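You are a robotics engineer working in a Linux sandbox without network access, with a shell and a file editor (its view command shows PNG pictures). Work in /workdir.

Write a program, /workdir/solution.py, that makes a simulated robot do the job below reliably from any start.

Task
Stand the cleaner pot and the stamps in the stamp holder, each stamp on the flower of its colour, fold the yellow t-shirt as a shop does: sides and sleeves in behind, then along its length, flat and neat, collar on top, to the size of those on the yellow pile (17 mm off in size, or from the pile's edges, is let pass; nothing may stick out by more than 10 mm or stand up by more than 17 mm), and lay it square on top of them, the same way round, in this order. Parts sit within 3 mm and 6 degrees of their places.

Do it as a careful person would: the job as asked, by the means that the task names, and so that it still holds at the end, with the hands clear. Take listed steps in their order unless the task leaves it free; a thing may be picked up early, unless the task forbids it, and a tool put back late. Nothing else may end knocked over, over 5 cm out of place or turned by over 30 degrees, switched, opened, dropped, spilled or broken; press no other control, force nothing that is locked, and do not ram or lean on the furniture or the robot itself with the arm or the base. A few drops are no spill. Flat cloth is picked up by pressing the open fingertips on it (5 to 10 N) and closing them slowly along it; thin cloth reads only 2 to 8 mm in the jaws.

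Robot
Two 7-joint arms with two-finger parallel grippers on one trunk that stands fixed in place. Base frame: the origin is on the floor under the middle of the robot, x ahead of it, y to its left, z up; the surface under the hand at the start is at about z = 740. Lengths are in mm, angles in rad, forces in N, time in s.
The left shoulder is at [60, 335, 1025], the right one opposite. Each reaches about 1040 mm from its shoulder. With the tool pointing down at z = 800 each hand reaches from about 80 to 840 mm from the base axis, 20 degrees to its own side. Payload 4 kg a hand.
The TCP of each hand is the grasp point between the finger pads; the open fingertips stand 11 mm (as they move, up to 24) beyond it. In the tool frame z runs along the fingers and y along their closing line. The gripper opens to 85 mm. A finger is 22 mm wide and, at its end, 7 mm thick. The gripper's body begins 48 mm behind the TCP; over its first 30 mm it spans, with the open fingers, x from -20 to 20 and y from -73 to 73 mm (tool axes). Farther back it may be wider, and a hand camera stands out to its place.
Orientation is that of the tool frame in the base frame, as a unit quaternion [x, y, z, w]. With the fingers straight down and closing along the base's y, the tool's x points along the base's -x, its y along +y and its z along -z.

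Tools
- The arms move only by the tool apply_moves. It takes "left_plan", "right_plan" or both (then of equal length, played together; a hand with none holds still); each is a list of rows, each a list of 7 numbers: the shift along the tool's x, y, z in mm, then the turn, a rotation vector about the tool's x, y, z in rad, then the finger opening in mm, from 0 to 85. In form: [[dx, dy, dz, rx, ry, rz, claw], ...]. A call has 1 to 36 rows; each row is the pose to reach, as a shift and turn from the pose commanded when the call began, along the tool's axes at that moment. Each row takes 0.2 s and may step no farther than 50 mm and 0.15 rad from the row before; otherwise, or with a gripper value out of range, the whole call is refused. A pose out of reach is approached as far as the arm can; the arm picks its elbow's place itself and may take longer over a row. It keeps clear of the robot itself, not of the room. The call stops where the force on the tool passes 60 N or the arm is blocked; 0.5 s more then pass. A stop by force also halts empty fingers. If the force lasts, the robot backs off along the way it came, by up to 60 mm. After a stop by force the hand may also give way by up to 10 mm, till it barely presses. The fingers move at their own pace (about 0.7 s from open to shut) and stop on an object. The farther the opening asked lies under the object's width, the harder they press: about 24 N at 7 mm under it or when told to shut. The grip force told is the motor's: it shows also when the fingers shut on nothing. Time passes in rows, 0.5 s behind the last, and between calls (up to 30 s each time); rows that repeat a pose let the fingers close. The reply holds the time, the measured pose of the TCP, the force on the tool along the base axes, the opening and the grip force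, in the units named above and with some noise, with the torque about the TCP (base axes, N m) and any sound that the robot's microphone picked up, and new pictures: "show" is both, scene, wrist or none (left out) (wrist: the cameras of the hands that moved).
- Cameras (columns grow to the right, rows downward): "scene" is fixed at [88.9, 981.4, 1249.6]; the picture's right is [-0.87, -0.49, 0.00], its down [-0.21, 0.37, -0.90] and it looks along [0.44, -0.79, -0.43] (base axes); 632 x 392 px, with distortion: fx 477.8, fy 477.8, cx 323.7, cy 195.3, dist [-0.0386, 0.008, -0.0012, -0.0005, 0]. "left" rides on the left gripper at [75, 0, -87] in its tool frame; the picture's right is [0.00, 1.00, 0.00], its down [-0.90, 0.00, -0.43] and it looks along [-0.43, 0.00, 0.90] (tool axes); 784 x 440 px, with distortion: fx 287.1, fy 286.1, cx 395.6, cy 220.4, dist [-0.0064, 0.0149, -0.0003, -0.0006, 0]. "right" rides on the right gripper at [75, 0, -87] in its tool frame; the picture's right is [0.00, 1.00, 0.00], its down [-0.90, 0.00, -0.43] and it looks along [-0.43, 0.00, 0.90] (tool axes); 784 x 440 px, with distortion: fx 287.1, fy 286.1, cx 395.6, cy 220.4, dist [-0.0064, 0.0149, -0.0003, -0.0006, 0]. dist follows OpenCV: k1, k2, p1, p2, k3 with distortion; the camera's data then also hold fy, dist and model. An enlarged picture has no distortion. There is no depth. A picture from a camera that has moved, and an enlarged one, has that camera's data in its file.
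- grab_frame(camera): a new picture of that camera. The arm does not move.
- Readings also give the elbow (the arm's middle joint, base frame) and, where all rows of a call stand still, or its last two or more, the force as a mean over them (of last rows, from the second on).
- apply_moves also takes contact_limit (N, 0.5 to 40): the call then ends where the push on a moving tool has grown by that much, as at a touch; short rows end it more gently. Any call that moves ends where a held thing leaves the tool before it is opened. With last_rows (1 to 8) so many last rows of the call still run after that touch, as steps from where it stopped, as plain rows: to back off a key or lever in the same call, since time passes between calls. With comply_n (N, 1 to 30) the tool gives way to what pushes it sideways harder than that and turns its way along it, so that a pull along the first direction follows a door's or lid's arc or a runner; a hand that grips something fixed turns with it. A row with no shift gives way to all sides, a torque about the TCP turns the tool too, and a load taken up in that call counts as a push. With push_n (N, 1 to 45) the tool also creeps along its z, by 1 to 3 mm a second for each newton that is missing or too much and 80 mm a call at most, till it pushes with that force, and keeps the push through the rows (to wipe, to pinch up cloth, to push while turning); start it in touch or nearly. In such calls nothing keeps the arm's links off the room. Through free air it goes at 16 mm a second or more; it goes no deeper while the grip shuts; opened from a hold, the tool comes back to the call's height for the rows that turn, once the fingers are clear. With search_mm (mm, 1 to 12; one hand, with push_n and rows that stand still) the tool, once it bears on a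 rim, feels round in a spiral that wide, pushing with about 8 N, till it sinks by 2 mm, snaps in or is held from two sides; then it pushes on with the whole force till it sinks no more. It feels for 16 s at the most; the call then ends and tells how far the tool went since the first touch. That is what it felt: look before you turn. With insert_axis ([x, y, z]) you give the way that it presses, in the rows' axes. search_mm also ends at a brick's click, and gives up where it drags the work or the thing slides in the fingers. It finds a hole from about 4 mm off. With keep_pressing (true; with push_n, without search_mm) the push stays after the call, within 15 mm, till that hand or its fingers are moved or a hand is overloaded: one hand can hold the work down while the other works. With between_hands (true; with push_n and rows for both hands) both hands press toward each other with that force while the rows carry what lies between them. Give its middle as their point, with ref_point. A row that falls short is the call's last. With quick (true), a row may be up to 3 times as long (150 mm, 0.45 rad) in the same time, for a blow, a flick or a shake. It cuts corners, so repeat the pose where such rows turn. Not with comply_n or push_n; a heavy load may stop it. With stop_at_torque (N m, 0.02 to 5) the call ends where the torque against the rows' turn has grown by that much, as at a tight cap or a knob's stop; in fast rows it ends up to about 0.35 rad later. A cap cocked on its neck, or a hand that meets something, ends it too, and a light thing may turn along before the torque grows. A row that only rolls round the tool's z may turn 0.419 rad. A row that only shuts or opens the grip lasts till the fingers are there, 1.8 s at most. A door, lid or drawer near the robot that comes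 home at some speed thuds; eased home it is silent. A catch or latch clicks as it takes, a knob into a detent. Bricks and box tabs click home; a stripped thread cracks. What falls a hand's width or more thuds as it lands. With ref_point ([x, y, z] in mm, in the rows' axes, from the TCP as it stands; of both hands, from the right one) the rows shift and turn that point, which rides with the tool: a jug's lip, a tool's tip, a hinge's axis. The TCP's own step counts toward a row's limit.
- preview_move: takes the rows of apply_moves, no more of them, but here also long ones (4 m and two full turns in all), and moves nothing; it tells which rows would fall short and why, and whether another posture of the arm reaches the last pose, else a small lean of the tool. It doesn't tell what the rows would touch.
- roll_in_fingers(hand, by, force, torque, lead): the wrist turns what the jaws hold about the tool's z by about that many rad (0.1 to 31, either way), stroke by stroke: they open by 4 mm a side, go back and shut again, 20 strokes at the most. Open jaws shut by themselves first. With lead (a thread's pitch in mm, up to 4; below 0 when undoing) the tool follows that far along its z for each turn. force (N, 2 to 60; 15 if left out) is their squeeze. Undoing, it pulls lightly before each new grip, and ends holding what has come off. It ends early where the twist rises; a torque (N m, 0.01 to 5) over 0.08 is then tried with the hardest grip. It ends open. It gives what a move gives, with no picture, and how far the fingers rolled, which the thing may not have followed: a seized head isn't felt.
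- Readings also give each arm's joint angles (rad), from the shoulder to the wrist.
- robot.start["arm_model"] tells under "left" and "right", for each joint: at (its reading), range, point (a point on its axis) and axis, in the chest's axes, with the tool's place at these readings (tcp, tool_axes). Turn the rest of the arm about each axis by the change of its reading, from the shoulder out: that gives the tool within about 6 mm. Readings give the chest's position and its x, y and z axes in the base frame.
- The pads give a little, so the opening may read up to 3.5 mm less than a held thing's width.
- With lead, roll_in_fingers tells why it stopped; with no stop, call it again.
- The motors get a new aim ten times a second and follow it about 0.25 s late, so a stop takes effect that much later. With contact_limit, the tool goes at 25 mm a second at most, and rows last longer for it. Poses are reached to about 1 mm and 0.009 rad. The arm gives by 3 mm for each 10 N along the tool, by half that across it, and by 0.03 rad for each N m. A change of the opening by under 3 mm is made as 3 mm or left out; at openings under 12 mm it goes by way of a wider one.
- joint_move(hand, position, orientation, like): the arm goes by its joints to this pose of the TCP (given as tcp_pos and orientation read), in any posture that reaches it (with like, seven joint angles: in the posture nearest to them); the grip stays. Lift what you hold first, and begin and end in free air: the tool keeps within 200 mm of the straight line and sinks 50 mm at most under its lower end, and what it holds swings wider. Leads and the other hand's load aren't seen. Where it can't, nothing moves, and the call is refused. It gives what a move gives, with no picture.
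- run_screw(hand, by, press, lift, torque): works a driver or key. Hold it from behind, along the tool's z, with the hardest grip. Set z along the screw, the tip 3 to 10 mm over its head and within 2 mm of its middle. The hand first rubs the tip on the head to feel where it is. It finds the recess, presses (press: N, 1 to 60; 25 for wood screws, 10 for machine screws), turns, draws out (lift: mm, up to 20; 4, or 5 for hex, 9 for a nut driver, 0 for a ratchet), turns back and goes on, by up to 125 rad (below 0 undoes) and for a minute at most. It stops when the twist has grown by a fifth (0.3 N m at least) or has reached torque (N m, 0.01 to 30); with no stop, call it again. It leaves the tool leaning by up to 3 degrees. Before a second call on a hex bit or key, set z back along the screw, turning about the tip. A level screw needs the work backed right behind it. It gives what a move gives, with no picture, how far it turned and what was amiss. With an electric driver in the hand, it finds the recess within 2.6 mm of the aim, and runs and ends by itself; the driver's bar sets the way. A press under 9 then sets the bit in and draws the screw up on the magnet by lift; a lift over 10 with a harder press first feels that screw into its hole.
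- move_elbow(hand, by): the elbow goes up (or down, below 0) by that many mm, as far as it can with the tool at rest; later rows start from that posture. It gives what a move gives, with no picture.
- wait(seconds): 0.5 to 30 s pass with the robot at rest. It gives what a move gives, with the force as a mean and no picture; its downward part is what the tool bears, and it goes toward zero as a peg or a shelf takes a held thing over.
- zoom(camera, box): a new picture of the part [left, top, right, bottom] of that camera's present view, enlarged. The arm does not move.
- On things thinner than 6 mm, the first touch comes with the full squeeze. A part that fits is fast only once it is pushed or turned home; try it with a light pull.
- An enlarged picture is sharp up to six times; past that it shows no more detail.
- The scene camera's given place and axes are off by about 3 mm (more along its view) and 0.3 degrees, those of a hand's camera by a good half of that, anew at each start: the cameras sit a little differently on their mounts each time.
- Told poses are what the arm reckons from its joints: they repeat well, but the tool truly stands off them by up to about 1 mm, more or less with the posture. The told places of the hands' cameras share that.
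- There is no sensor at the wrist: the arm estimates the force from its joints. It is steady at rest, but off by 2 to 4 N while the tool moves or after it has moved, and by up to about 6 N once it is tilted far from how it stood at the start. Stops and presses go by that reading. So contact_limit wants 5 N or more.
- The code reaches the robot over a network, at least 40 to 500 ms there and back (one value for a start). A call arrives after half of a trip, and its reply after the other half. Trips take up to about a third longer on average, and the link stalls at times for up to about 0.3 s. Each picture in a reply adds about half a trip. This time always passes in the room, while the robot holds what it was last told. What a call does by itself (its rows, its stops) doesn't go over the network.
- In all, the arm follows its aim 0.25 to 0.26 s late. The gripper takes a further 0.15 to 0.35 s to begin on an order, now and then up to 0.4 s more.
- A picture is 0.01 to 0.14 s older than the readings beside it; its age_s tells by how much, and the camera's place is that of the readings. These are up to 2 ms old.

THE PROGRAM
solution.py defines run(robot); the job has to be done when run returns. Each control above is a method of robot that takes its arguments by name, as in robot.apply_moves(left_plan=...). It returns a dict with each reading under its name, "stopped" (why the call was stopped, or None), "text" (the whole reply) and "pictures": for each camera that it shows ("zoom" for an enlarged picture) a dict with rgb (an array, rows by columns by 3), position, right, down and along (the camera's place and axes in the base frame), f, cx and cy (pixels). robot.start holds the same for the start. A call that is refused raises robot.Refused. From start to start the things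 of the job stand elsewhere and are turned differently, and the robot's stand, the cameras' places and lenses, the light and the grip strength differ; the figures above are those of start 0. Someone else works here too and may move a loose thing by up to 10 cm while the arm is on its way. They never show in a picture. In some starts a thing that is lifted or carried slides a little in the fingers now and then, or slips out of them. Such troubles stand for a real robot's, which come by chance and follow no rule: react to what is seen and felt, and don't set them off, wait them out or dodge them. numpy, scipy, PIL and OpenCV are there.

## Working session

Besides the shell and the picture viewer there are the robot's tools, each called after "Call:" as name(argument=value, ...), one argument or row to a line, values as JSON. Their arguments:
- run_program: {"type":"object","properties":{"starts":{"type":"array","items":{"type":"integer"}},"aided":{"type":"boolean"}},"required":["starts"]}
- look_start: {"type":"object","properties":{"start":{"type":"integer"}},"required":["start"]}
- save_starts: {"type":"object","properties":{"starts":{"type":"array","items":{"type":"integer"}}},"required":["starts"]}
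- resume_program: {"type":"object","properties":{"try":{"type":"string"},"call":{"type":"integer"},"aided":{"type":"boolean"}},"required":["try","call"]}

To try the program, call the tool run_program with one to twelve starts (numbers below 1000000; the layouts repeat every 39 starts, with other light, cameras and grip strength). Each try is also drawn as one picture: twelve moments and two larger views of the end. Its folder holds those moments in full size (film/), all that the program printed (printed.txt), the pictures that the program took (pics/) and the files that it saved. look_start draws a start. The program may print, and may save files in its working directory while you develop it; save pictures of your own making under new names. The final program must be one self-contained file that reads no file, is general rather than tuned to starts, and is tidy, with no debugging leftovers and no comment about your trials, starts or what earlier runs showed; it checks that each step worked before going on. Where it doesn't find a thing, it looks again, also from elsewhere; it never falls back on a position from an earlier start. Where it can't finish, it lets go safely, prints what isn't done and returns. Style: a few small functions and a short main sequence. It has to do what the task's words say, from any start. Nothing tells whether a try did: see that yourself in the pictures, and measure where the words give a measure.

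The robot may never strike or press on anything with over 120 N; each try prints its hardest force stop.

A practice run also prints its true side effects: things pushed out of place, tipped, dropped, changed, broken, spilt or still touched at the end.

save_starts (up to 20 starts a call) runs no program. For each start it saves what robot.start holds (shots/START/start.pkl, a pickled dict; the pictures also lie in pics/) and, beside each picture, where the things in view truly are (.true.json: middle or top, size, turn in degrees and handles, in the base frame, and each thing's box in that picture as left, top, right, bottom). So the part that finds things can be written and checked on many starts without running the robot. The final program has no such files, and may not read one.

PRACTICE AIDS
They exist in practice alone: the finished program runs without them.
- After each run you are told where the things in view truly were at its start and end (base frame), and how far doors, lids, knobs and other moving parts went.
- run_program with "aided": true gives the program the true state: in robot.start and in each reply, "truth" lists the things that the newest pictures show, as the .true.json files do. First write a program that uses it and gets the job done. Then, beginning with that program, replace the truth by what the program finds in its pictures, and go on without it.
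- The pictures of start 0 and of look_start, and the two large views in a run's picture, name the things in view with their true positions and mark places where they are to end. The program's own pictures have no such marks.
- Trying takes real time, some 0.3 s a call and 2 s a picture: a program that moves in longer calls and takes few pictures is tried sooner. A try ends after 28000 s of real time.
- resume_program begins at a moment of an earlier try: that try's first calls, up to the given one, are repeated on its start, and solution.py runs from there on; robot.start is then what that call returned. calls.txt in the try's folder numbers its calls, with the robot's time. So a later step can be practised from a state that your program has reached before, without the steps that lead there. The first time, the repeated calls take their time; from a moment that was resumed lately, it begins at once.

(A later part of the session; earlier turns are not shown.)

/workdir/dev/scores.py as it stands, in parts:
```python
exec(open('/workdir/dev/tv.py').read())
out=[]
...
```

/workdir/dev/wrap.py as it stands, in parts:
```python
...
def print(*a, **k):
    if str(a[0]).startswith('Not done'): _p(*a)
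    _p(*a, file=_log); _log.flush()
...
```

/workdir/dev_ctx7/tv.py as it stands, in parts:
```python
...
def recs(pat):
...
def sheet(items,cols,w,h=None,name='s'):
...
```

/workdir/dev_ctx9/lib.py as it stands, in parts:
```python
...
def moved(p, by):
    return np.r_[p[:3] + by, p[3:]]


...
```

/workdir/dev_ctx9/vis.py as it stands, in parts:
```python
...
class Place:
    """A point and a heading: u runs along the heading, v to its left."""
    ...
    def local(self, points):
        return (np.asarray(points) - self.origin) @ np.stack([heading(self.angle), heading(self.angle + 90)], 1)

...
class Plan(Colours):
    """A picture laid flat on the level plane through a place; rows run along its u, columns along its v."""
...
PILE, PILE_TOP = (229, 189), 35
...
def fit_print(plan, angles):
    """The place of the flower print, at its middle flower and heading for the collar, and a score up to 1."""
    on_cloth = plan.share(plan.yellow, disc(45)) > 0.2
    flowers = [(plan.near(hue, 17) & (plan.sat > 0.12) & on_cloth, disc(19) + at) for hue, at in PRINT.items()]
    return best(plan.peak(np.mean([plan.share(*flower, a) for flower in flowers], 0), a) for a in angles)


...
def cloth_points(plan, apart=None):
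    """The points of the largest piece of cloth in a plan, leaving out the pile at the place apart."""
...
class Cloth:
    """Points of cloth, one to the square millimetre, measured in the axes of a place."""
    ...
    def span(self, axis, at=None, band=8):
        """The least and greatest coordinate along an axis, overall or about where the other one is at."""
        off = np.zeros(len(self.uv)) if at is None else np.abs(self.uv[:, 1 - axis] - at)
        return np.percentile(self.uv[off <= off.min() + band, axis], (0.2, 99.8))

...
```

```bash
cd /workdir && cat dev/task2.py
```

```text
# ---------------------------------------------------------------- folding the t-shirt

FIRST_FOLD = 99  # from the t-shirt's middle line
WIDTH, LENGTH = 186, 220  # of the folded t-shirt


def find_pile(rig, near=None):
    """The place of the pile's top, heading for its collar; with near, it is looked for there alone."""
    for distance in (360, 420, 300):
        rough = near or rig.search(["right"], spot_pile, "yellow pile", (540, 400, 540))
        pile = fit_pile(rig.view("right", rough(), distance), rough)
        if pile:
            return pile
    raise Undone("the yellow pile cannot be made out")


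def find_shirt(rig):
    """The place of the spread t-shirt: the middle of its hem, heading for the collar."""
    for hand in ("right", "left", "right"):
        rough = rig.search([hand], fit_shirt, "t-shirt", (600, 20, 600))
        shirt = fit_shirt(rig.view(hand, rough(-15), 600), rough)
        if shirt:
            return shirt.moved(SHIRT[0, 0])
    raise Undone("the t-shirt does not lie spread out")


def measure(rig, hand, place, length, across, pile, height=6):
    """Looks down on the cloth that runs ahead from a place."""
    middle = place.moved(length / 2, np.mean(across), height)
    cam = rig.view(hand, middle(), 1.35 * np.ptp(across) + 30)
    return Cloth(cloth_points(Plan(cam, middle, (length / 2 + 50, np.ptp(across) / 2 + 30), 1), pile), place)


def follow(rig, path):
    return rig.go({h: [poses[h] for poses in path] for h in path[0]})


def pinch(rig, grips, inward=None, least=1.5, force=7, over=8):
    """Presses the open fingertips on the cloth and closes them; with inward, the inner finger stays put. Lets go of a poor hold."""
    rig.travel(**{h: rig.arms[h].eased(backed(p, 80)) for h, p in grips.items()})
    if rig.go({h: [backed(p, over + by) for by in (30, 10, 0)] for h, p in grips.items()}):
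        plans, rows = {}, int(max(p[6] for p in grips.values()) / 4)
        for h, p in grips.items():
            sweep = np.sign(rig.in_tool(h, inward[h])[1]) * np.linalg.norm(inward[h]) if inward else 0
            closing = [(p[6] - w, w if w >= 12 else 0) for w in p[6] * np.r_[1 - steps(rows), 0, 0]]
            plans[h + "_plan"] = [[0, sweep * shut / 2, 0, 0, 0, 0, float(w)] for shut, w in [(0, p[6])] * (4 + over // 5) + closing]
        rig.claw.update(dict.fromkeys(grips, 0))
        if not rig.play(push_n=force, **plans):
            rig.go({h: [rig.at(h)] * 2 for h in grips})
        if holds(rig, grips, least):
            return True
    let_go(rig, grips, 26)
    return False


def holds(rig, hands, least):
    return all(least <= rig.width(h) < 14 for h in hands)


def let_go(rig, hands, opening=18, wipe=None, rest=1.0):
    """Opens the fingers and strokes the pinched edge flat by the wipe; as they rise, they come back to the share rest of it."""
    ways = {}
    for h in hands:
        arm, at = rig.arms[h], raised(rig.at(h), claw=opening)
        stroke = arm.eased(moved(at, wipe[h] if wipe else 0)) - at
        way = [backed(at + share * stroke, up) for share, up in ((0, 0), (0.5, 1), (1, 6), (rest, 25))]
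        ways[h] = way + [arm.eased(raised(way[-1], 50))]
    rig.go(ways)


def swing(rig, ends, rises, n, check, opening, wipe):
    """Takes the cloth over an arc of n steps and lets go. If a hand has lost it at the step check, it is laid back."""
    starts = {h: rig.at(h) for h in ends}

    def on_arc(h, t):
        a, b = starts[h], ends[h]
        tip = a[:3] + (b - a)[:3] * (1 - np.cos(np.pi * t)) / 2 + rises[h] * np.sin(np.pi * t) * Z
        return np.r_[tip, (a + (b - a) * ease(1.3 * t))[3:6], 0]
    arc = [{h: rig.arms[h].eased(on_arc(h, t)) for h in ends} for t in steps(n)]
    follow(rig, arc[:check])
    held = holds(rig, ends, 1)
    follow(rig, arc[check:] if held else arc[check - 2::-1] + [{h: raised(p, 6) for h, p in starts.items()}])
    let_go(rig, ends, opening, wipe if held else {h: 20 * heading(bearing(starts[h] - ends[h])) for h in ends})
    return held


def between(a, b, t):
    return Place(a() + (b() - a()) * t, a.angle + (b.angle - a.angle) * t)


def bar(rig, middle, lean=0, claw=0, way=None):
    """Poses for the hands at the two ends of the t-shirt's length, closing across it."""
    along, tilt = heading(middle.angle), lean * heading(middle.angle + 90)
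    right = rig.arms["right"].eased(pose(middle(182), middle.angle + 180, claw, tilt), way)
    ahead = right[3:5] @ along[:2]
    aside = np.clip(ahead, max(ahead - 25, 0), max(ahead - 25, 28)) * along
    return dict(left=rig.arms["left"].eased(pose(middle(-182), middle.angle + 180, claw, tilt + aside), way), right=right)


def lay_face_down(rig, line, body, strip):
    """Lifts the t-shirt, held along its first fold, till it hangs, and lays it out face down with that side and sleeve on its back."""
    a, b = line.moved(0, 60 * body, 385), strip.moved(214, 275, 385)
    path = [bar(rig, between(a, b, s).moved(0, 60 * body * (ease(t) - 1), 381 * (ease(0.1 + 0.9 * t) - 1)), 35 * s)
            for t, s in zip(steps(26) * 26 / 12, ease(steps(26) * 1.25 - 0.25))]
    touch_down = [(275, 385)] * 3 + [(277, 367), (275, 353), (267, 340), (249, 325), (224, 305)]
    lay_out = [(224 - 295 * t, 305 - 289 * t) for t in steps(12)] + [(-91, 12)]
    follow(rig, path + [bar(rig, strip.moved(214, v, z), 35) for v, z in touch_down + lay_out])
    let_go(rig, HANDS)


def turn_over(rig, strip):
    """Turns the spread t-shirt onto its face, which makes the first side fold."""
    for _ in range(3):
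        line = find_shirt(rig).moved(216, FIRST_FOLD)
        if pinch(rig, bar(rig, line, claw=38, way=heading(line.angle))):
            return lay_face_down(rig, line, -1, strip)
    raise Undone("the t-shirt cannot be picked up")


def lay_again(rig, cloth, strip):
    """Takes the t-shirt up by its first fold, so that it hangs out smooth, and lays it out anew."""
    rear = cloth.corner(-1, -1)[0]
    a, b = (strip(u, cloth.span(1, u)[0] + 12) for u in (rear + 30, rear + 385))
    line = Place((a + b) / 2 + 4 * heading(strip.angle), bearing(b - a))
    if pinch(rig, bar(rig, line, claw=40, way=heading(line.angle)), dict.fromkeys(HANDS, heading(line.angle + 90)), over=14):
        lay_face_down(rig, line.moved(0, 16), 1, strip)


def lies_flat(cloth):
    """Whether the t-shirt lies with one side folded and the other spread out."""
    near, hem, cuff = cloth.corner(-1, -1), cloth.corner(-1, 1), cloth.corner(0.27, 0.96)
    widths = [np.ptp(cloth.span(1, near[0] + u)) for u in (25, 110, 200)]
    return np.abs(np.r_[hem - near - (0, 255), cuff - near - (330, 340)]).max() < 25 and np.ptp(widths) < 14


def is_strip(cloth):
    """Whether the cloth is a straight strip as long as the t-shirt and as wide as the shirts on the pile."""
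    length = cloth.span(0)[1]
    edges = np.array([cloth.span(1, u) for u in np.linspace(15, length - 45, 12)])
    return abs(length - 435) < 25 and np.abs(edges - np.outer(np.linspace(WIDTH - 6, WIDTH, 12), (-0.5, 0.5))).max() < 9


def fold_side(rig, cloth):
    """Folds the far side and its sleeve over, by the corners of the hem and the cuff."""
    strip, back = cloth.place, -heading(cloth.place.angle + 90)
    corners = cloth.corner(-1, 1) + (16, -3), cloth.corner(0.27, 0.96) - (2, 9)
    grips, ends, rises = {}, {}, {}
    for h, (u, v), yaw, claw, bend, z in zip(HANDS, corners, (strip.angle + 180, strip.angle + 344), (36, 36), (14, 37), (12, 18)):
        near = cloth.span(1, u)[0]
        grips[h] = rig.arms[h].eased(pose(strip(u, v), yaw, claw), heading(yaw + 180 + 16 * rig.arms[h].side), FULL_REACH)
        ends[h] = pose(strip(u, 2 * (near + WIDTH) + bend - v + claw / 2 - 18, z), yaw, 0, -40 * back)
        rises[h] = 0.8 * (v - near - WIDTH)
    if pinch(rig, grips, dict.fromkeys(HANDS, back)):
        swing(rig, ends, rises, 14, 7, 18, dict(left=12 * back, right=24 * back))


def fold_sides(rig, strip, pile):
    """Works on the t-shirt that lies face down till both sides and sleeves are folded in. Gives the measured strip."""
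    for _ in range(10):
        cloth = measure(rig, "right", strip, 450, (-110, 260), pile)
        if lies_flat(cloth):
            fold_side(rig, cloth)
        elif is_strip(folded := measure(rig, "right", strip, 450, (-125, 125), pile).squared()):
            return folded
        else:
            lay_again(rig, cloth, strip)
    raise Undone("the t-shirt's sides are not folded neatly")


def fold_length(rig, cloth, attempt):
    """Folds the collar end over onto the hem, by the edges of the shoulders; each attempt takes a deeper bite."""
    strip, collar, claw = cloth.place, cloth.span(0)[1], 40 + 4 * attempt
    grips, ends, inward = {}, {}, {}
    for h, v, splay, pull in (("right", 75, 0, (32, 5)), ("left", -75, 25, (39, -2))):
        inward[h], across = -heading(strip.angle - splay), heading(strip.angle - splay + 90)
        tip = strip(cloth.span(0, v - 7 * (h == "left"), 4)[1], v, 3) + (8 + 4 * attempt) * inward[h]
        lean = max(0, grips["right"][3]) + 9 if grips else 0
        grips[h] = rig.arms[h].eased(pose(tip, strip.angle + 270 - splay, claw, (4 + 2 * attempt) * inward[h] + lean * across), across)
        u, v = strip.local(tip + claw / 2 * inward[h]) + pull
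        lean = max(0, ends["right"][3]) + 16 if ends else 0
        ends[h] = rig.arms[h].eased(pose(strip(2 * (collar - LENGTH) - u, v, 22), strip.angle + 270 + splay, 0, (lean, 5)))
    wipe = dict.fromkeys(HANDS, -20 * heading(strip.angle))
    return pinch(rig, grips, inward, 2, 10, 15) and swing(rig, ends, dict.fromkeys(HANDS, 80), 18, 3, 24, wipe)


def measure_folded(rig, place, pile):
    return measure(rig, "left", place, LENGTH, (-125, 125), pile, 12).squared()


def fold_shirt(rig, holder, pile):
    """Folds the t-shirt on the free table between the holder and the pile. Gives it and how far its hem lies from the fold."""
    edge = rig.search(["right"], spot_edge, "table's edge", (540, 400, 540))
    strip = Place((max(480, edge + 129), min(holder(0, -92)[1] - 52, max(pile()[1] + 585, 190)), TABLE), -90)
    turn_over(rig, strip)
    for attempt in range(4):
        cloth = fold_sides(rig, strip, pile)
        if fold_length(rig, cloth, attempt):
            packet = measure_folded(rig, cloth.place.moved(190, turn=180), pile)
            if abs(packet.span(0)[1] - LENGTH) < 40:
                return packet, packet.place.local(cloth.place())[0]
    raise Undone("the t-shirt cannot be folded along its length")


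# ---------------------------------------------------------------- laying it on the pile

def corner_grip(arm, cloth, hem):
    """A pose for pinching all layers at a side of the collar end; the fingers point inward as far as the arm allows."""
    packet, side = cloth.place, arm.side
    front, inward = heading(packet.angle), -side * heading(packet.angle + 90)
    u = min(cloth.corner(1, side)[0], hem) - 20
    edge, shoulder = (cloth.span(1, at, 4)[int(side > 0)] for at in (u, hem + 10))
    bite = np.clip(side * (edge - shoulder) + 20, 26, 35)
    tip = packet(u, edge - side * bite, 4)
    return arm.easiest(pose(tip, packet.angle + 180, 2 * bite + 12, roll * inward + lean * front)
                       for limit, roll in ((24, 12), (45, 9), (55, 6)) for lean in TILTS[:2 * limit])


class Hold:
    """The folded t-shirt pinched at both sides of its collar end. Places are those of the middle of its folded edge."""

    def __init__(self, rig, packet, most_lean):
        self.rig, self.arms, self.most_lean = rig, rig.arms, most_lean
        self.leans = {h: rig.at(h)[3:5] @ heading(packet.angle)[:2] for h in HANDS}
        self.grips = {h: packet.local(rig.at(h)[:3]) + (4 - 0.7 * self.leans[h], 3 * arm.side) for h, arm in self.arms.items()}
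        self.hang = np.mean([u for u, _ in self.grips.values()])

    def poses(self, place, u, z, slope=0.0):
        """The hands lean with the cloth as far as that keeps the left wrist off the right shoulder; a slanting hand stays higher."""
        front, left = heading(place.angle), heading(place.angle + 90)
        cos, sin = np.cos(slope), np.sin(slope)
        tips = {h: place(u + (at - self.hang) * cos, v, z + (at - self.hang) * sin) for h, (at, v) in self.grips.items()}
        for more in np.arange(self.most_lean, -13, -2) * sin:
            tilts = {h: (max(12, self.leans[h] * cos) + more) * front - 14 * arm.side * left for h, arm in self.arms.items()}
            poses = {h: arm.eased(pose(tips[h], place.angle + 180, 0, tilts[h]), reach=FULL_REACH) for h, arm in self.arms.items()}
            if self.arms["left"].wrist(poses["left"])[0] > 175:
                break
        return {h: raised(p, max(np.hypot(*p[3:5]) - 25, 0) / 5 * cos) for h, p in poses.items()}

    def carry(self, source, goal):
        """Lifts the t-shirt till it hangs and, if both pinches hold, takes it over the goal."""
        a, b = source.moved(15, 0, self.hang + 80), goal.moved(-10, 0, self.hang + 45)
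        rise = [self.poses(source, 15 + (self.hang - 10) * np.cos(t), 10 + (self.hang + 70) * np.sin(t), t)
                for t in steps(9) * np.pi / 2]
        return (follow(self.rig, rise) and holds(self.rig, HANDS, 5)
                and follow(self.rig, [self.poses(between(a, b, t), 0, 0, np.pi / 2) for t in ease(steps(20))]))

    def lay(self, place):
        """Lays the hanging t-shirt down from its folded edge on and draws it straight."""
        descent = [self.poses(place, (self.hang - 35) * t - 10, self.hang + 45 - (self.hang + 15) * t, np.pi / 2 * (1 - t))
                   for t in np.r_[0, 0, steps(12)]]
        follow(self.rig, descent + [self.poses(place, self.hang - 45 * (1 - t), 30 - 8 * t) for t in steps(6)])

    def release(self, place, hands):
        """Sets the pinches down and lets go. The fingers rise inward, as cloth left taut between them would cling to them."""
        down = self.poses(place, self.hang, 14)
        self.rig.go({h: raised(down[h], 11 * np.sin(np.radians(abs(down[h][3:5] @ heading(place.angle)[:2])))) for h in hands}, step=8)
        let_go(self.rig, hands, 30, {h: 10 * self.arms[h].side * heading(place.angle + 90) for h in hands}, 0)


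def stack(rig, cloth, hem, pile, most_lean):
    """Draws the folded t-shirt onto the pile by its collar end; the right hand goes on alone where the left cannot follow."""
    if not pinch(rig, {h: corner_grip(arm, cloth, hem) for h, arm in rig.arms.items()}, None, 5, 12, 30):
        return False
    hold = Hold(rig, cloth.place, most_lean)
    goals = [pile.moved(-LENGTH / 2 - 4 - 0.67 * short, 3 + 0.74 * short) for short in range(0, 100, 5)]
    goal = next((g for g in goals if np.hypot(*hold.poses(g, hold.hang, 22)["left"][3:5]) < 60), goals[-1])
    arrived = hold.carry(cloth.place, goal)
    end = goal if arrived else cloth.place
    hold.lay(end)
    if arrived and goal is not goals[0]:
        let_go(rig, ["left"], 26, dict(left=10 * heading(goal.angle + 90)), 0.4)
        end = goals[0].moved(6, 3)
        rig.go({"right": hold.poses(end, hold.hang, 24)["right"]}, step=8)
        hold.release(end, ["right"])
    else:
        hold.release(end, HANDS)
    return arrived


def pat(rig, pile):
    """Presses the side folds of the t-shirt on the pile flat with the shut fingers."""
    spots = [rig.arms["right"].eased(pose(pile(u, v, 10), pile.angle + 180, 0)) for v in (61, -65) for u in (70, 32, -6, -44, -80)]
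    rig.travel(right=raised(spots[0], 65))
    for p in spots:
        rig.go({"right": [raised(p, 65), raised(p, 28)]})
        rig.go({"right": p}, contact_limit=12)
        rig.go({"right": raised(p, 65)})


def lies_square(rig, pile):
    """Whether the top t-shirt shows its print uncreased and the same way round as the pile, and has its edges at the pile's."""
    cam, top = rig.view("right", pile(), 380, pile.angle + 180), pile.moved(z=22)
    cloth = Cloth(cloth_points(Plan(cam, top, (170, 150), 1)), top)
    score, flower = fit_print(Plan(cam, top.moved(-60), (80, 80), 1), range(-12, 13, 2))
    edges = np.r_[cloth.span(0), cloth.span(1)] - np.outer(PILE, (-0.5, 0.5)).ravel()
    return score > 0.55 and np.abs(np.r_[edges, top.local(flower()) + (60, 0)]).max() < 17


def slide_nearer(rig, packet, pile):
    """Slides the folded t-shirt toward the pile, under the open fingertips, till both hands can take it without leaning far."""
    by = packet.place()[1] - max(pile()[1] + 190, -85)
    if by < 40:
        return packet
    goal = Place(packet.place() - (0, by, 0), packet.place.angle)
    drag(rig, "right", rig.arms["right"].eased(pose(packet.place(40, 0, 8), packet.place.angle + 180, 85)), goal() - packet.place(), 7)
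    return measure_folded(rig, goal, pile)


def lay_on_pile(rig, packet, hem, pile):
    packet = slide_nearer(rig, packet, pile)
    for most_lean in (28, 20, 10, 0):
        pile = find_pile(rig, pile)
        if stack(rig, packet, hem, pile, most_lean):
            pat(rig, pile)
            if not lies_square(rig, pile):
                raise Undone("the t-shirt does not lie square on the pile")
            return
        packet = measure_folded(rig, packet.place, pile)
    raise Undone("the t-shirt cannot be lifted onto the pile")


# ---------------------------------------------------------------- the job

def clear_hands(rig):
    """Sets down by touch whatever the hands still hold and takes them out of the way."""
    for hand in HANDS:
        if rig.claw[hand] == 0 and rig.width(hand) > 1.5:
            rig.go({hand: raised(rig.at(hand), TABLE - rig.at(hand)[2])}, step=4, contact_limit=8)
            let_go(rig, [hand], min(rig.width(hand) + 25, 85))
    with suppress(Undone):
        rig.travel()


def run(robot):
    rig, to_do = Rig(robot), ["fill the stamp holder", "fold the t-shirt", "lay it on the pile", "check the stamp holder"]
    try:
        for hand, arm in rig.arms.items():
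            rig.jump(hand, arm.parked)
        holder = Holder(rig)
        fill_holder(rig, holder)
        to_do.pop(0)
        pile = find_pile(rig)
        packet, hem = fold_shirt(rig, holder.place, pile)
        to_do.pop(0)
        lay_on_pile(rig, packet, hem, pile)
        to_do.pop(0)
        fill_holder(rig, holder)
        print("Done.")
    except Exception as reason:
        print(f"Not done: {', '.join(to_do)} ({reason})")
    clear_hands(rig)
```

```bash
cd /workdir && cat dev/vis.py
```

```text
TABLE_COLOUR = np.array([95, 120, 145]) / 255
HUES = dict(red=1, orange=24, green=133, blue=220, purple=268, pink=329)
VIVID = dict(red=(0.4, 0.25), orange=(0.62, 0.38), green=(0.25, 0.15),  # least saturation, least chroma
             blue=(0.5, 0.3), purple=(0.25, 0.15), pink=(0.15, 0.1))


class Place:
    """A point and a heading: u runs along the heading, v to its left."""

    def __init__(self, origin, angle=0.0):
        self.origin, self.angle = np.array(origin, float), float(angle)

    def __call__(self, u=0.0, v=0.0, z=0.0):
        axes = heading(self.angle), heading(self.angle + 90), Z
        return sum((np.multiply.outer(by, axis) for by, axis in zip((u, v, z), axes)), self.origin)

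    def local(self, points):
        return (np.asarray(points) - self.origin) @ np.stack([heading(self.angle), heading(self.angle + 90)], 1)

    def moved(self, u=0.0, v=0.0, z=0.0, turn=0.0):
        return Place(self(u, v, z), self.angle + turn)


def box(length, width):
    return np.array([(1, 1), (1, -1), (-1, -1), (-1, 1)]) * (length / 2, width / 2)


def disc(radius):
    return radius * np.array([heading(a)[:2] for a in range(0, 360, 15)])


def solid(*slices):
    return np.vstack([np.c_[shape, np.full(len(shape), z)] for z, shape in slices])


def white_balance(rgb):
    """Gains that give the table, the bluest large thing in view, its usual colour."""
    pixels = rgb[:len(rgb) * 4 // 7].reshape(-1, 3) + 4.0
    pixels = pixels[pixels.sum(1) > 130]
    blueness = pixels[:, 2] / pixels[:, 0]
    return TABLE_COLOUR / np.median(pixels[blueness > np.percentile(blueness, 70)], 0)


def exposed(rgb, gain):
    """The gains scaled so that the table has its usual brightness in this picture."""
    colours = Colours((rgb[::4, ::4] * gain).astype(np.float32))
    return gain * TABLE_COLOUR[2] / np.median(colours.val[colours.bare]) if colours.bare.mean() > 0.03 else gain


def sample(cam, pixels):
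    return cv2.remap(cam["rgb"].astype(np.float32), pixels.astype(np.float32), None, cv2.INTER_LINEAR) * cam["gain"].astype(np.float32)


def despeckled(mask, size):
    return cv2.morphologyEx(mask.astype(np.uint8), cv2.MORPH_OPEN, np.ones((size, size)))


def best(scored):
    return max(scored, key=lambda item: item[0])


class Colours:
    """Masks of the materials in a colour-balanced picture. Glare turns the yellow cloth pale and greenish."""

    def __init__(self, rgb):
        self.hue, self.sat, self.val = np.moveaxis(cv2.cvtColor(rgb, cv2.COLOR_RGB2HSV), -1, 0)
        self.bare = self.near(211, 24) & (self.sat > 0.2) & (self.sat < 0.5) & (self.val > 0.2)
        self.yellow = self.near(50, 13) & (self.sat > 0.33) | self.near(62, 10) & (self.sat > 0.18) & (self.val > 0.7)
        self.brown = self.near(18, 22) & (self.sat > 0.2) & (self.val < 0.55)
        self.wood = self.near(27, 12) & (self.sat > 0.3)
        self.grey = (self.sat < 0.19) & (self.val > 0) & (self.val < 0.5)

    def near(self, hue, within):
        return np.abs(wrap(self.hue - hue)) < within

    def coloured(self, name):
        """Where a stamp's colour shows; in bright light pink turns pale and bluish."""
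        vivid = (self.sat > VIVID[name][0]) | (self.sat * self.val > VIVID[name][1])
        pale = (name == "pink") & self.near(298, 20) & (self.sat > 0.1) & (self.sat < 0.3) & (self.val > 0.55)
        tint = self.near(HUES[name] + (8 if name == "blue" else 0), 12 if name in ("red", "orange", "blue") else 22)
        return tint & vivid & (self.val > 0.2) | pale

    def knob(self, name):
        """As coloured, with the glare that takes the colour out of a pink knob."""
        return self.coloured(name) | (name == "pink") & self.near(290, 60) & (self.val > 0.62)


class Plan(Colours):
    """A picture laid flat on the level plane through a place; rows run along its u, columns along its v."""

    def __init__(self, cam, place, half, grain):
        self.place, self.grain = place, grain
        self.u, self.v = np.meshgrid(*(np.arange(-h, h + grain / 2, grain) for h in half), indexing="ij")
        points = place(self.u, self.v)
        pixels = project(cam, points)
        rays = (points - cam["position"]) @ np.stack([cam["right"], cam["down"], cam["along"]], 1)
        between_fingers = (np.abs(rays[..., 0]) < (cam["claw"] / 270 - 0.01) * rays[..., 2]) & (rays[..., 1] < 0.5 * rays[..., 2])
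        above_fingers = rays[..., 1] < 0.13 * rays[..., 2]
        in_picture = np.all((pixels >= 0) & (pixels <= np.array(cam["rgb"].shape[1::-1]) - 1), -1)
        self.rgb = sample(cam, pixels) * (in_picture & (above_fingers | between_fingers))[..., None]
        super().__init__(self.rgb)

    def cloth(self):
        printed = np.any([self.coloured(c) for c in HUES], 0) | self.near(HUES["blue"] + 8, 10)
        return self.yellow & (self.val > 0.2) | printed & (self.share(self.yellow, disc(30)) > 0.2)

    def all_wood(self):
        """In glare the orange knob looks like its block; that stamp alone is then wooden all over, for which this nears 1."""
        return self.share(self.wood & (self.val > 0.4), disc(17))

    def table(self):
        """The table top with all that stands on it."""
        _, parts, sizes, _ = cv2.connectedComponentsWithStats(despeckled(self.bare, 5))
        sizes = np.r_[0, sizes[1:, cv2.CC_STAT_AREA]]
        points, top = cv2.findNonZero((sizes > 0.15 * sizes.max()).astype(np.uint8)[parts]), np.zeros(parts.shape, np.uint8)
        return top > 0 if points is None else cv2.fillConvexPoly(top, cv2.convexHull(points), 1) > 0

    def share(self, mask, outline, angle=0.0, rim=0.0):
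        """For each point, the share of an outline laid there (with rim: of a band around it) that the mask fills."""
        n = int((np.hypot(*outline.T).max() + rim) / self.grain) + 2
        corners = Place((0, 0, 0), angle)(*outline.T)[:, 1::-1] / self.grain + n
        kernel = cv2.fillPoly(np.zeros((2 * n + 1,) * 2, np.uint8), [np.round(corners * 16).astype(np.int32)], 1, shift=4)
        if rim:
            away = cv2.distanceTransform(1 - kernel, cv2.DIST_L2, 5) * self.grain
            kernel = (away > rim / 2) & (away <= rim)
        return cv2.filter2D(mask.astype(np.float32), -1, kernel.astype(np.float32) / kernel.sum(), borderType=cv2.BORDER_CONSTANT)

    def peak(self, score, angle=0.0):
        i = np.unravel_index(np.argmax(score), score.shape)
        return float(score[i]), self.place.moved(self.u[i], self.v[i], turn=angle)

    def match(self, mask, outline, angles, rim):
        """The place where the mask fills the outline best and least of what lies around it, and a score up to 1."""
        return best(self.peak(self.share(mask, outline, a) - self.share(mask, outline, a, rim), a) for a in angles)


def outline_points(cam, corners, place):
    """Points round the outline of a convex solid, in its own axes, with their pixels and outward directions in the picture."""
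    ring = corners[cv2.convexHull(project(cam, place(*corners.T)).astype(np.float32), returnPoints=False).ravel()]
    along = np.r_[0, np.cumsum(np.linalg.norm(np.roll(ring, -1, 0) - ring, axis=1))]
    stations = along[-1] * steps(160)
    points, ahead = (np.stack([np.interp(stations + d, along[:-1], c, period=along[-1]) for c in ring.T]) for d in (0, 0.1))
    pixels = project(cam, place(*points))
    normal = (project(cam, place(*ahead)) - pixels)[:, ::-1] * (1, -1)
    return points, pixels, normal / np.linalg.norm(normal, axis=1, keepdims=True)


def edge_offsets(cam, pixels, normal, reach, wooden):
    """How many pixels outward of each point a thing gives way to the table, and whether such an edge is there at all."""
    offsets = np.arange(-reach - 4, reach + 4, 0.5)
    line = cv2.blur(sample(cam, pixels[:, None] + offsets[:, None] * normal[:, None]), (3, 1))
    colours, warm = Colours(line), np.log((line[..., 0] + 0.03) / (line[..., 2] + 0.03))
    if wooden:
        edge = (warm[:, 2:-8] - warm[:, 8:-2]) * (warm[:, :-10] > 0.15) * np.where(colours.bare, 0.3, 0.15 * (warm < 0))[:, 10:]
    else:
        edge = np.linalg.norm(line[:, 8:-2] - line[:, 2:-8], axis=2) * (colours.bare | colours.yellow)[:, 10:]
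    near_peak = np.abs(np.arange(edge.shape[1]) - edge.argmax(1)[:, None]) < 8
    crest = np.maximum(edge - 0.7 * edge.max(1, keepdims=True), 0) * near_peak
    return crest @ offsets[5:-5] / (crest.sum(1) + 1e-9), edge.max(1) > 0.04


def fit_outline(cam, corners, place, reach, any_height=False):
    """Shifts and turns a convex solid until its outline meets the edges against the table. Gives the share that does."""
    for span in reach * np.array([1, 1, 0.5, 0.5, 0.25, 0.25]):
        points, pixels, normal = outline_points(cam, corners, place)
        scale = cam["f"] / ((place.origin - cam["position"]) @ cam["along"])
        offsets, found = edge_offsets(cam, pixels, normal, span * scale, corners is not POT)
        shifts = [project(cam, place.moved(*step)(*points)) - pixels for step in np.diag([1, 1, any_height, 1])]
        miss, slopes = offsets / scale, np.stack([(shift * normal).sum(1) / scale for shift in shifts], 1)
        fit = least_squares(lambda x: np.r_[(slopes @ x - miss)[found], 0.05 * x], np.zeros(4), loss="cauchy", f_scale=span / 5)
        place = place.moved(*fit.x)
    return float(np.mean(found & (np.abs(slopes @ fit.x - miss) < 0.8))), place


# ---------------------------------------------------------------- finding the holder, the pot and the stamps

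HOLDER = solid((0, box(190, 184)), (22, box(190, 184)))
BLOCK = solid((0.5, box(31, 39)), (2, box(32, 40)), (15, box(32, 40)), (16, box(30, 38)))
POT = solid((0.5, disc(19.5)), (46, disc(20.5)), (57.5, disc(20.5)))
POT_POCKET, POCKETS = (62, 0), [(u, v) for u in (0, -66) for v in (58, 0, -58)]  # from the holder's middle
POCKET_FLOOR = 13


def on_table(place):
    return Place(np.r_[place.origin[:2], TABLE], place.angle)


def whole_table(cam, height, grain):
    return Plan(cam, Place((650, cam["position"][1], TABLE + height)), (500, 600), grain)


def spot_edge(cam):
    """How far ahead the table begins."""
    plan = whole_table(cam, 0, 4)
    return min(plan.place(plan.u, plan.v)[plan.table()][:, 0], default=None)


def spot_holder(cam):
    plan = whole_table(cam, 20, 4)
    score, place = plan.match(plan.brown & plan.table(), box(190, 184), range(-45, 45, 5), 30)
    return on_table(place) if score > 0.5 else None


def read_labels(cam, place):
    """How plainly all flowers but the faintest show, the flowers' colours pocket by pocket, and the place."""
    plans = [Plan(cam, place.moved(u, v, POCKET_FLOOR), (12, 12), 0.5) for u, v in POCKETS]
    shares = np.array([[plan.coloured(c).mean() for c in HUES] for plan in plans])
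    pockets, colours = linear_sum_assignment(-shares)
    return np.sort(shares[pockets, colours])[1], [list(HUES)[c] for c in colours], place


def spot_shared_patch(cam, shoulders, holder):
    """A free patch that both arms reach: bare table if there is any, else a plain part of the spread t-shirt."""
    plan = whole_table(cam, 0, 4)
    points = plan.place(plan.u, plan.v)
    clear_of_leaflet = np.any(holder.local(points) < (0, -340), -1)
    bare = (plan.share(plan.bare, disc(48)) > 0.99) & (plan.share(plan.bare | plan.cloth(), disc(72)) > 0.97) & clear_of_leaflet
    on_shirt = (plan.share(plan.yellow, disc(45)) > 0.98) & (plan.share(plan.cloth(), disc(115)) > 0.98) & plan.table()
    farthest = np.max([np.linalg.norm((points - s)[..., :2], axis=-1) for s in shoulders], 0)
    score, place = plan.peak((bare + 0.001 * on_shirt) * (840 - farthest))
    return place if score > 0 else None


def spot_room(cam, shoulder):
    """The roomiest patch of bare table at a handy distance from a shoulder."""
    plan = whole_table(cam, 0, 4)
    away = np.linalg.norm((plan.place(plan.u, plan.v) - shoulder)[..., :2], axis=-1)
    free = (plan.share(plan.bare, disc(55)) > 0.99) & (away < 690)
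    score, place = plan.peak(free * (plan.share(plan.bare, disc(130)) - np.abs(away - 540) / 1500))
    return place if score > 0 else None


def spot_clearing(cam, near):
    """The barest spot a short way from a place."""
    plan = Plan(cam, on_table(near), (130, 130), 2)
    return plan.peak(plan.share(plan.bare, disc(70)) * (np.hypot(plan.u, plan.v) < 45))[1]


def clear_of_prints(plan, holder, name):
    """Where no picture can be taken for the thing: the leaflet behind the holder shows them all, the t-shirt the stamps' colours."""
    u, v = np.moveaxis(holder.local(plan.place(plan.u, plan.v)), -1, 0)
    return (u < 100) | (v < -300) if name == "pot" else (u < 120) & (v > -310)


def match_lying(plan, name, where):
    """Where the pot or a stamp lies on its side, heading for its top, and a score up to 1."""
    if name == "pot":
        white = (plan.sat < 0.19) & (plan.val > 0.5)
        parts = (plan.grey, box(8, 30) + (8, 0), 0), (white, box(40, 32) - (21, 0), 0), (~white, box(58, 42) - (15, 0), 24)
    else:
        parts = (plan.knob(name), disc(10), 0), (plan.wood & (plan.val > 0.4), box(14, 28) - (30, 0), 0)
    return best(plan.peak(np.prod([plan.share(mask, shape, a, rim) for mask, shape, rim in parts], 0) * where, a)
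                for a in range(-180, 180, 10))


def match_standing(plan, name, where=1):
    """Where the lid of the pot or the knob of a stamp shows from above, and a score up to 1."""
    top, shape = (plan.grey, disc(19)) if name == "pot" else (plan.knob(name), disc(11))
    foot = 1 if name == "pot" else plan.share(plan.wood & plan.near(32, 8), disc(22)) > 0.1
    return plan.peak((plan.share(top, shape) - 0.5 * plan.share(top, shape, rim=12)) * foot * where)


def spot_stamp(cam, colour, holder):
    plan = whole_table(cam, 35, 2)
    knob, off_holder = plan.coloured(colour), np.abs(holder.local(plan.place(plan.u, plan.v))).max(-1) > 105
    alone = (plan.share(plan.bare, disc(30), rim=30) > 0.25) & (plan.share(plan.wood, disc(26)) > 0.1)
    score = plan.share(knob, disc(12)) - 0.5 * plan.share(knob, disc(12), rim=18)
    if colour == "orange":
        score = np.maximum(score, plan.all_wood() - 0.48)
    score, place = plan.peak(score * (alone & off_holder & clear_of_prints(plan, holder, colour) & plan.table()))
    return on_table(place) if score > 0.3 else None


def spot_pot(cam, holder):
    plan = whole_table(cam, 55, 2)
    alone = (plan.share(plan.bare | plan.yellow, disc(25), rim=36) > 0.47) & (plan.share(plan.table(), disc(20)) > 0.5)
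    score = plan.share(plan.grey, disc(20)) - plan.share(plan.grey, disc(20), rim=20)
    score, place = plan.peak(score * (alone & clear_of_prints(plan, holder, "pot")))
    return on_table(place) if score > 0.65 else None


def shows_block(cam, pocket, colour):
    plan = Plan(cam, pocket.moved(z=16), (14, 18), 0.5)
    return np.mean((plan.wood | plan.yellow) & (plan.val > 0.4)) > (0.55 if colour == "orange" else 0.1)


def knob_colour(cam, place):
    plan = Plan(cam, place.moved(z=44), (13, 13), 0.5)
    inside = np.hypot(plan.u, plan.v) < 12
    shares = {c: plan.coloured(c)[inside].mean() + 0.1 * (c == "orange") * plan.wood[inside].mean() for c in HUES}
    return max(shares, key=shares.get) if max(shares.values()) > 0.05 else None


def fit_stamp(cam, near):
    return best(fit_outline(cam, BLOCK, near.moved(turn=a), 10) for a in range(0, 180, 30))


# ---------------------------------------------------------------- finding and measuring the t-shirt and the pile

SHIRT = np.array([(0, 166), (260, 166), (248, 205), (342, 260), (408, 140), (450, 53), (435, 0)])
SHIRT = np.vstack([SHIRT, SHIRT[-2::-1] * (1, -1)]) - (232, 0)
PILE, PILE_TOP = (229, 189), 35
PRINT = {330: (0, 0), 5: (42, 0), 27: (13, 40), 228: (13, -40), 286: (-34, 25), 112: (-34, -25)}  # the printed flowers, by hue


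def fit_shirt(cam, near=None):
    plan = Plan(cam, near.moved(z=4), (300, 320), 1.5) if near else whole_table(cam, 4, 5)
    score, place = plan.match(plan.cloth(), SHIRT, np.arange(-5, 5.1, 0.5) if near else range(-180, 180, 6), 24)
    return on_table(place) if score > (0.85 if near else 0.55) else None


def fit_print(plan, angles):
    """The place of the flower print, at its middle flower and heading for the collar, and a score up to 1."""
    on_cloth = plan.share(plan.yellow, disc(45)) > 0.2
    flowers = [(plan.near(hue, 17) & (plan.sat > 0.12) & on_cloth, disc(19) + at) for hue, at in PRINT.items()]
    return best(plan.peak(np.mean([plan.share(*flower, a) for flower in flowers], 0), a) for a in angles)


def spot_pile(cam):
    plan = whole_table(cam, PILE_TOP, 4)
    score, place = plan.match(plan.cloth(), box(*PILE), range(-90, 90, 6), 30)
    return place if score > 0.55 else None


def fit_pile(cam, near):
    _, rough = fit_print(Plan(cam, near, (170, 170), 2), range(0, 360, 6))
    score, flower = fit_print(Plan(cam, rough, (80, 80), 0.8), np.arange(-6, 6.1, 0.5))
    return Place(flower(71), wrap(flower.angle)) if score > 0.38 else None


def cloth_points(plan, apart=None):
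    """The points of the largest piece of cloth in a plan, leaving out the pile at the place apart."""
    mask = plan.cloth()
    if apart:
        mask &= np.any(np.abs(apart.local(plan.place(plan.u, plan.v))) > np.array(PILE) / 2 + 3, -1)
    rims = cv2.findContours(despeckled(mask, 3), cv2.RETR_EXTERNAL, cv2.CHAIN_APPROX_NONE)[0]
    filled = cv2.drawContours(np.zeros(mask.shape, np.uint8), sorted(rims, key=cv2.contourArea)[-1:], -1, 1, -1) > 0
    if filled.sum() < 5000:
        raise Undone("the t-shirt is not where it was laid")
    return plan.place(plan.u[filled], plan.v[filled])


class Cloth:
    """Points of cloth, one to the square millimetre, measured in the axes of a place."""

    def __init__(self, points, place):
        self.points, self.place, self.uv = points, place, place.local(points)

    def corner(self, u, v):
        return self.uv[np.argsort(self.uv @ (u, v))[-5:]].mean(0)

    def span(self, axis, at=None, band=8):
        """The least and greatest coordinate along an axis, overall or about where the other one is at."""
        off = np.zeros(len(self.uv)) if at is None else np.abs(self.uv[:, 1 - axis] - at)
        return np.percentile(self.uv[off <= off.min() + band, axis], (0.2, 99.8))

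    def squared(self):
        """The same, measured along its middle line from the middle of its rear edge."""
        rear, front = self.span(0)
        stations = np.linspace(rear + 25, front - 50, 8)
        slope, offset = np.polyfit(stations, [self.span(1, u).mean() for u in stations], 1)
        middle = self.place.moved(0, offset, turn=np.degrees(np.arctan(slope)))
        return Cloth(self.points, middle.moved(Cloth(self.points, middle).span(0, 0, 70)[0]))
```

```bash
cd /workdir && cat dev/tv.py; cat > dev/scores2.py <<'EOF'
import sys
exec(open('/workdir/dev/tv.py').read())
for run in sys.argv[1:]:
  for d,r in recs(run+'_*'):
    if r['tag'].endswith('lies_square') and 'dist' in r['cam']:
        F=[t for t in r['truth'] or [] if t['name'].startswith('folded')]
        if not F: continue
        t=max(F,key=lambda t:t['centre'][2]); top=Place((*t['centre'][:2],804),t['yaw']+90)
        s,fl=fit_print(Plan(r['cam'], top.moved(-60), (80, 80), 1), range(-12, 13, 2)); y=r['T'].get('yellow')
        cloth = Cloth(cloth_points(Plan(r['cam'], top, (170, 150), 1)), top)
        edges = np.r_[cloth.span(0), cloth.span(1)] - np.outer(PILE, (-0.5, 0.5)).ravel()
        print(run,d.split('start')[1],round(s,2),edges.round(0),(top.local(fl())+(60,0)).round(0),y and y['top_z'])
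EOF
python3 dev/scores2.py 050
```

```text
import sys,glob,pickle,time,numpy as np,cv2,os
sys.path.insert(0,'/workdir/dev'); os.chdir('/tmp')
exec(''.join(open(f'/workdir/dev/{f}.py').read() for f in ('lib','vis','task1','task2')))
np.set_printoptions(precision=1,suppress=True,linewidth=200)
def load_rec(d):
    R=[]
    with open(d+'/rec.pkl','rb') as f:
        while True:
            try: x=pickle.load(f)
            except EOFError: return R
            R+=x if isinstance(x,list) else [x]
def recs(pat):
    for d in sorted(glob.glob('/workdir/runs/'+pat)):
        if not os.path.exists(d+'/rec.pkl'): continue
        gain={}
        for i,r in enumerate(load_rec(d)):
            c=r['cam']
            if 'gain' not in c and r['tag']!='snap':
                hand=r['hand']='right' if i==1 or r['tag'] in('pot','pot held','down','strip','final') else 'left'
                gain.setdefault(hand,white_balance(c['rgb'])); c['gain']=exposed(c['rgb'],gain[hand]); c['claw']=85 if r['tag'] in ('survey','holder','end','down','strip','packet','final') else 45
            r['T']={t['name'].split()[0] if 'stamp holder' not in t['name'] else 'holder':t for t in (r['truth'] or [])[::-1]}
            yield d.split('/')[-1],r
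def sheet(items,cols,w,h=None,name='s'):
    h=h or w*440//784; ims=[]
    for label,a in items:
        a=a[...,::-1] if a.dtype==np.uint8 else np.clip(a[...,::-1]*255,0,255).astype(np.uint8)
        s=min(w/a.shape[1],h/a.shape[0]); a=cv2.resize(np.ascontiguousarray(a),None,fx=s,fy=s,interpolation=cv2.INTER_AREA)[:h,:w]; im=np.zeros((h,w,3),np.uint8); im[:a.shape[0],:a.shape[1]]=a
        cv2.putText(im,label,(3,13),0,.45,(0,0,255),1,cv2.LINE_AA); ims.append(im)
    while len(ims)%cols: ims.append(np.zeros_like(ims[0]))
    cv2.imwrite(f'/workdir/viz/{name}.png',np.vstack([np.hstack(ims[i:i+cols]) for i in range(0,len(ims),cols)]))
050 2586 0.78 [10.  1.  4. -1.] [7. 2.] 810.0
050 2592 0.53 [  9. -11.   4.   3.] [0. 7.] 810.0
050 2597 0.74 [12.  5. -0.  5.] [20. -5.] 813.0
050 2598 0.74 [17.  1. -6. -6.] [17. -1.] 813.0
050 2601 0.78 [ 9.  1. -5.  1.] [ 9. -4.] 813.0
050 2602 0.75 [14.  2.  7.  7.] [14.  5.] 812.0
050 2603 0.81 [17.  6. -4. -8.] [16. -6.] 814.0
050 2605 0.83 [11. -0.  0.  5.] [10.  6.] 812.0
050 2607 0.56 [24.  0.  7.  3.] [15.  2.] 810.0
050 2609 0.79 [ 8. -2. -2. -7.] [ 6. -2.] 811.0
050 2611 0.76 [13. -2.  5. 10.] [5. 4.] 811.0
050 2612 0.79 [15.  0. -8. -6.] [12.  3.] 810.0
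```

```bash
cd /workdir && cat dev/top.py; cat > dev/top2.py <<'EOF'
import sys
exec(open('/workdir/dev/tv.py').read())
items=[]
for pat in sys.argv[1:]:
  for d,r in recs(pat):
    if r['tag'].endswith('lies_square') and 'dist' in r['cam']:
        F=[t for t in r['truth'] or [] if t['name'].startswith('folded')]
        t=max(F,key=lambda t:t['centre'][2]); top=Place((*t['centre'][:2],804),t['yaw']+90)
        p=Plan(r['cam'], top, (170, 150), 1)
        a=p.rgb.copy(); m=p.cloth()
        cv2.rectangle(a,(150-94,170-114),(150+94,170+114),(1,0,0),1)
        b=a.copy(); b[~m]*=0.3
        items+=[(d[-9:],a[::-1,::-1]),('mask',b[::-1,::-1])]
        print(d, top.local(r['cam']['position']), r['cam']['position'][2], t['size'])
sheet(items,4,330,374)
EOF
python3 dev/top2.py 050_start2592 050_start2607 050_start2598 050_start2603
```

```text
"""top.py RUN [tag]: ortho views of the finished pile with the pile's true box and the let-pass band"""
exec(open('/workdir/dev/tv.py').read())
items=[]; last={}
for d,r in recs(sys.argv[1]+'_*'):
    if r['tag'].endswith(sys.argv[2] if len(sys.argv)>2 else 'fold_shirt') and 'dist' in r['cam']: last[d]=r
for d,r in last.items():
    F=[t for t in r['truth'] or [] if t['name'].startswith('folded')]
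    if not F: continue
    t=max(F,key=lambda t:t['centre'][2]); place=Place((*t['centre'][:2],797),t['yaw']+90); g=.6
    im=(np.clip(Plan(r['cam'],place,(150,130),g).rgb[::-1,::-1],0,1)*255).astype(np.uint8).copy(); c=np.array(im.shape[1::-1])/2
    cv2.rectangle(im,tuple((c-np.array((94.5,114.5))/g).astype(int)),tuple((c+np.array((94.5,114.5))/g).astype(int)),(255,0,0),1)
    y=r['T'].get('yellow'); items.append((d.split('start')[1]+f" top {y and y['top_z']}",im))
sheet(items,6,260,300)
050_start2592 [ 2.2 -2.8] 1154.0 [189.0, 229.0, 21.0]
050_start2607 [3.  2.8] 1155.1 [189.0, 229.0, 21.0]
050_start2598 [5.  0.8] 1155.9 [189.0, 229.0, 21.0]
050_start2603 [7.3 1.7] 1155.0 [189.0, 229.0, 21.0]
```

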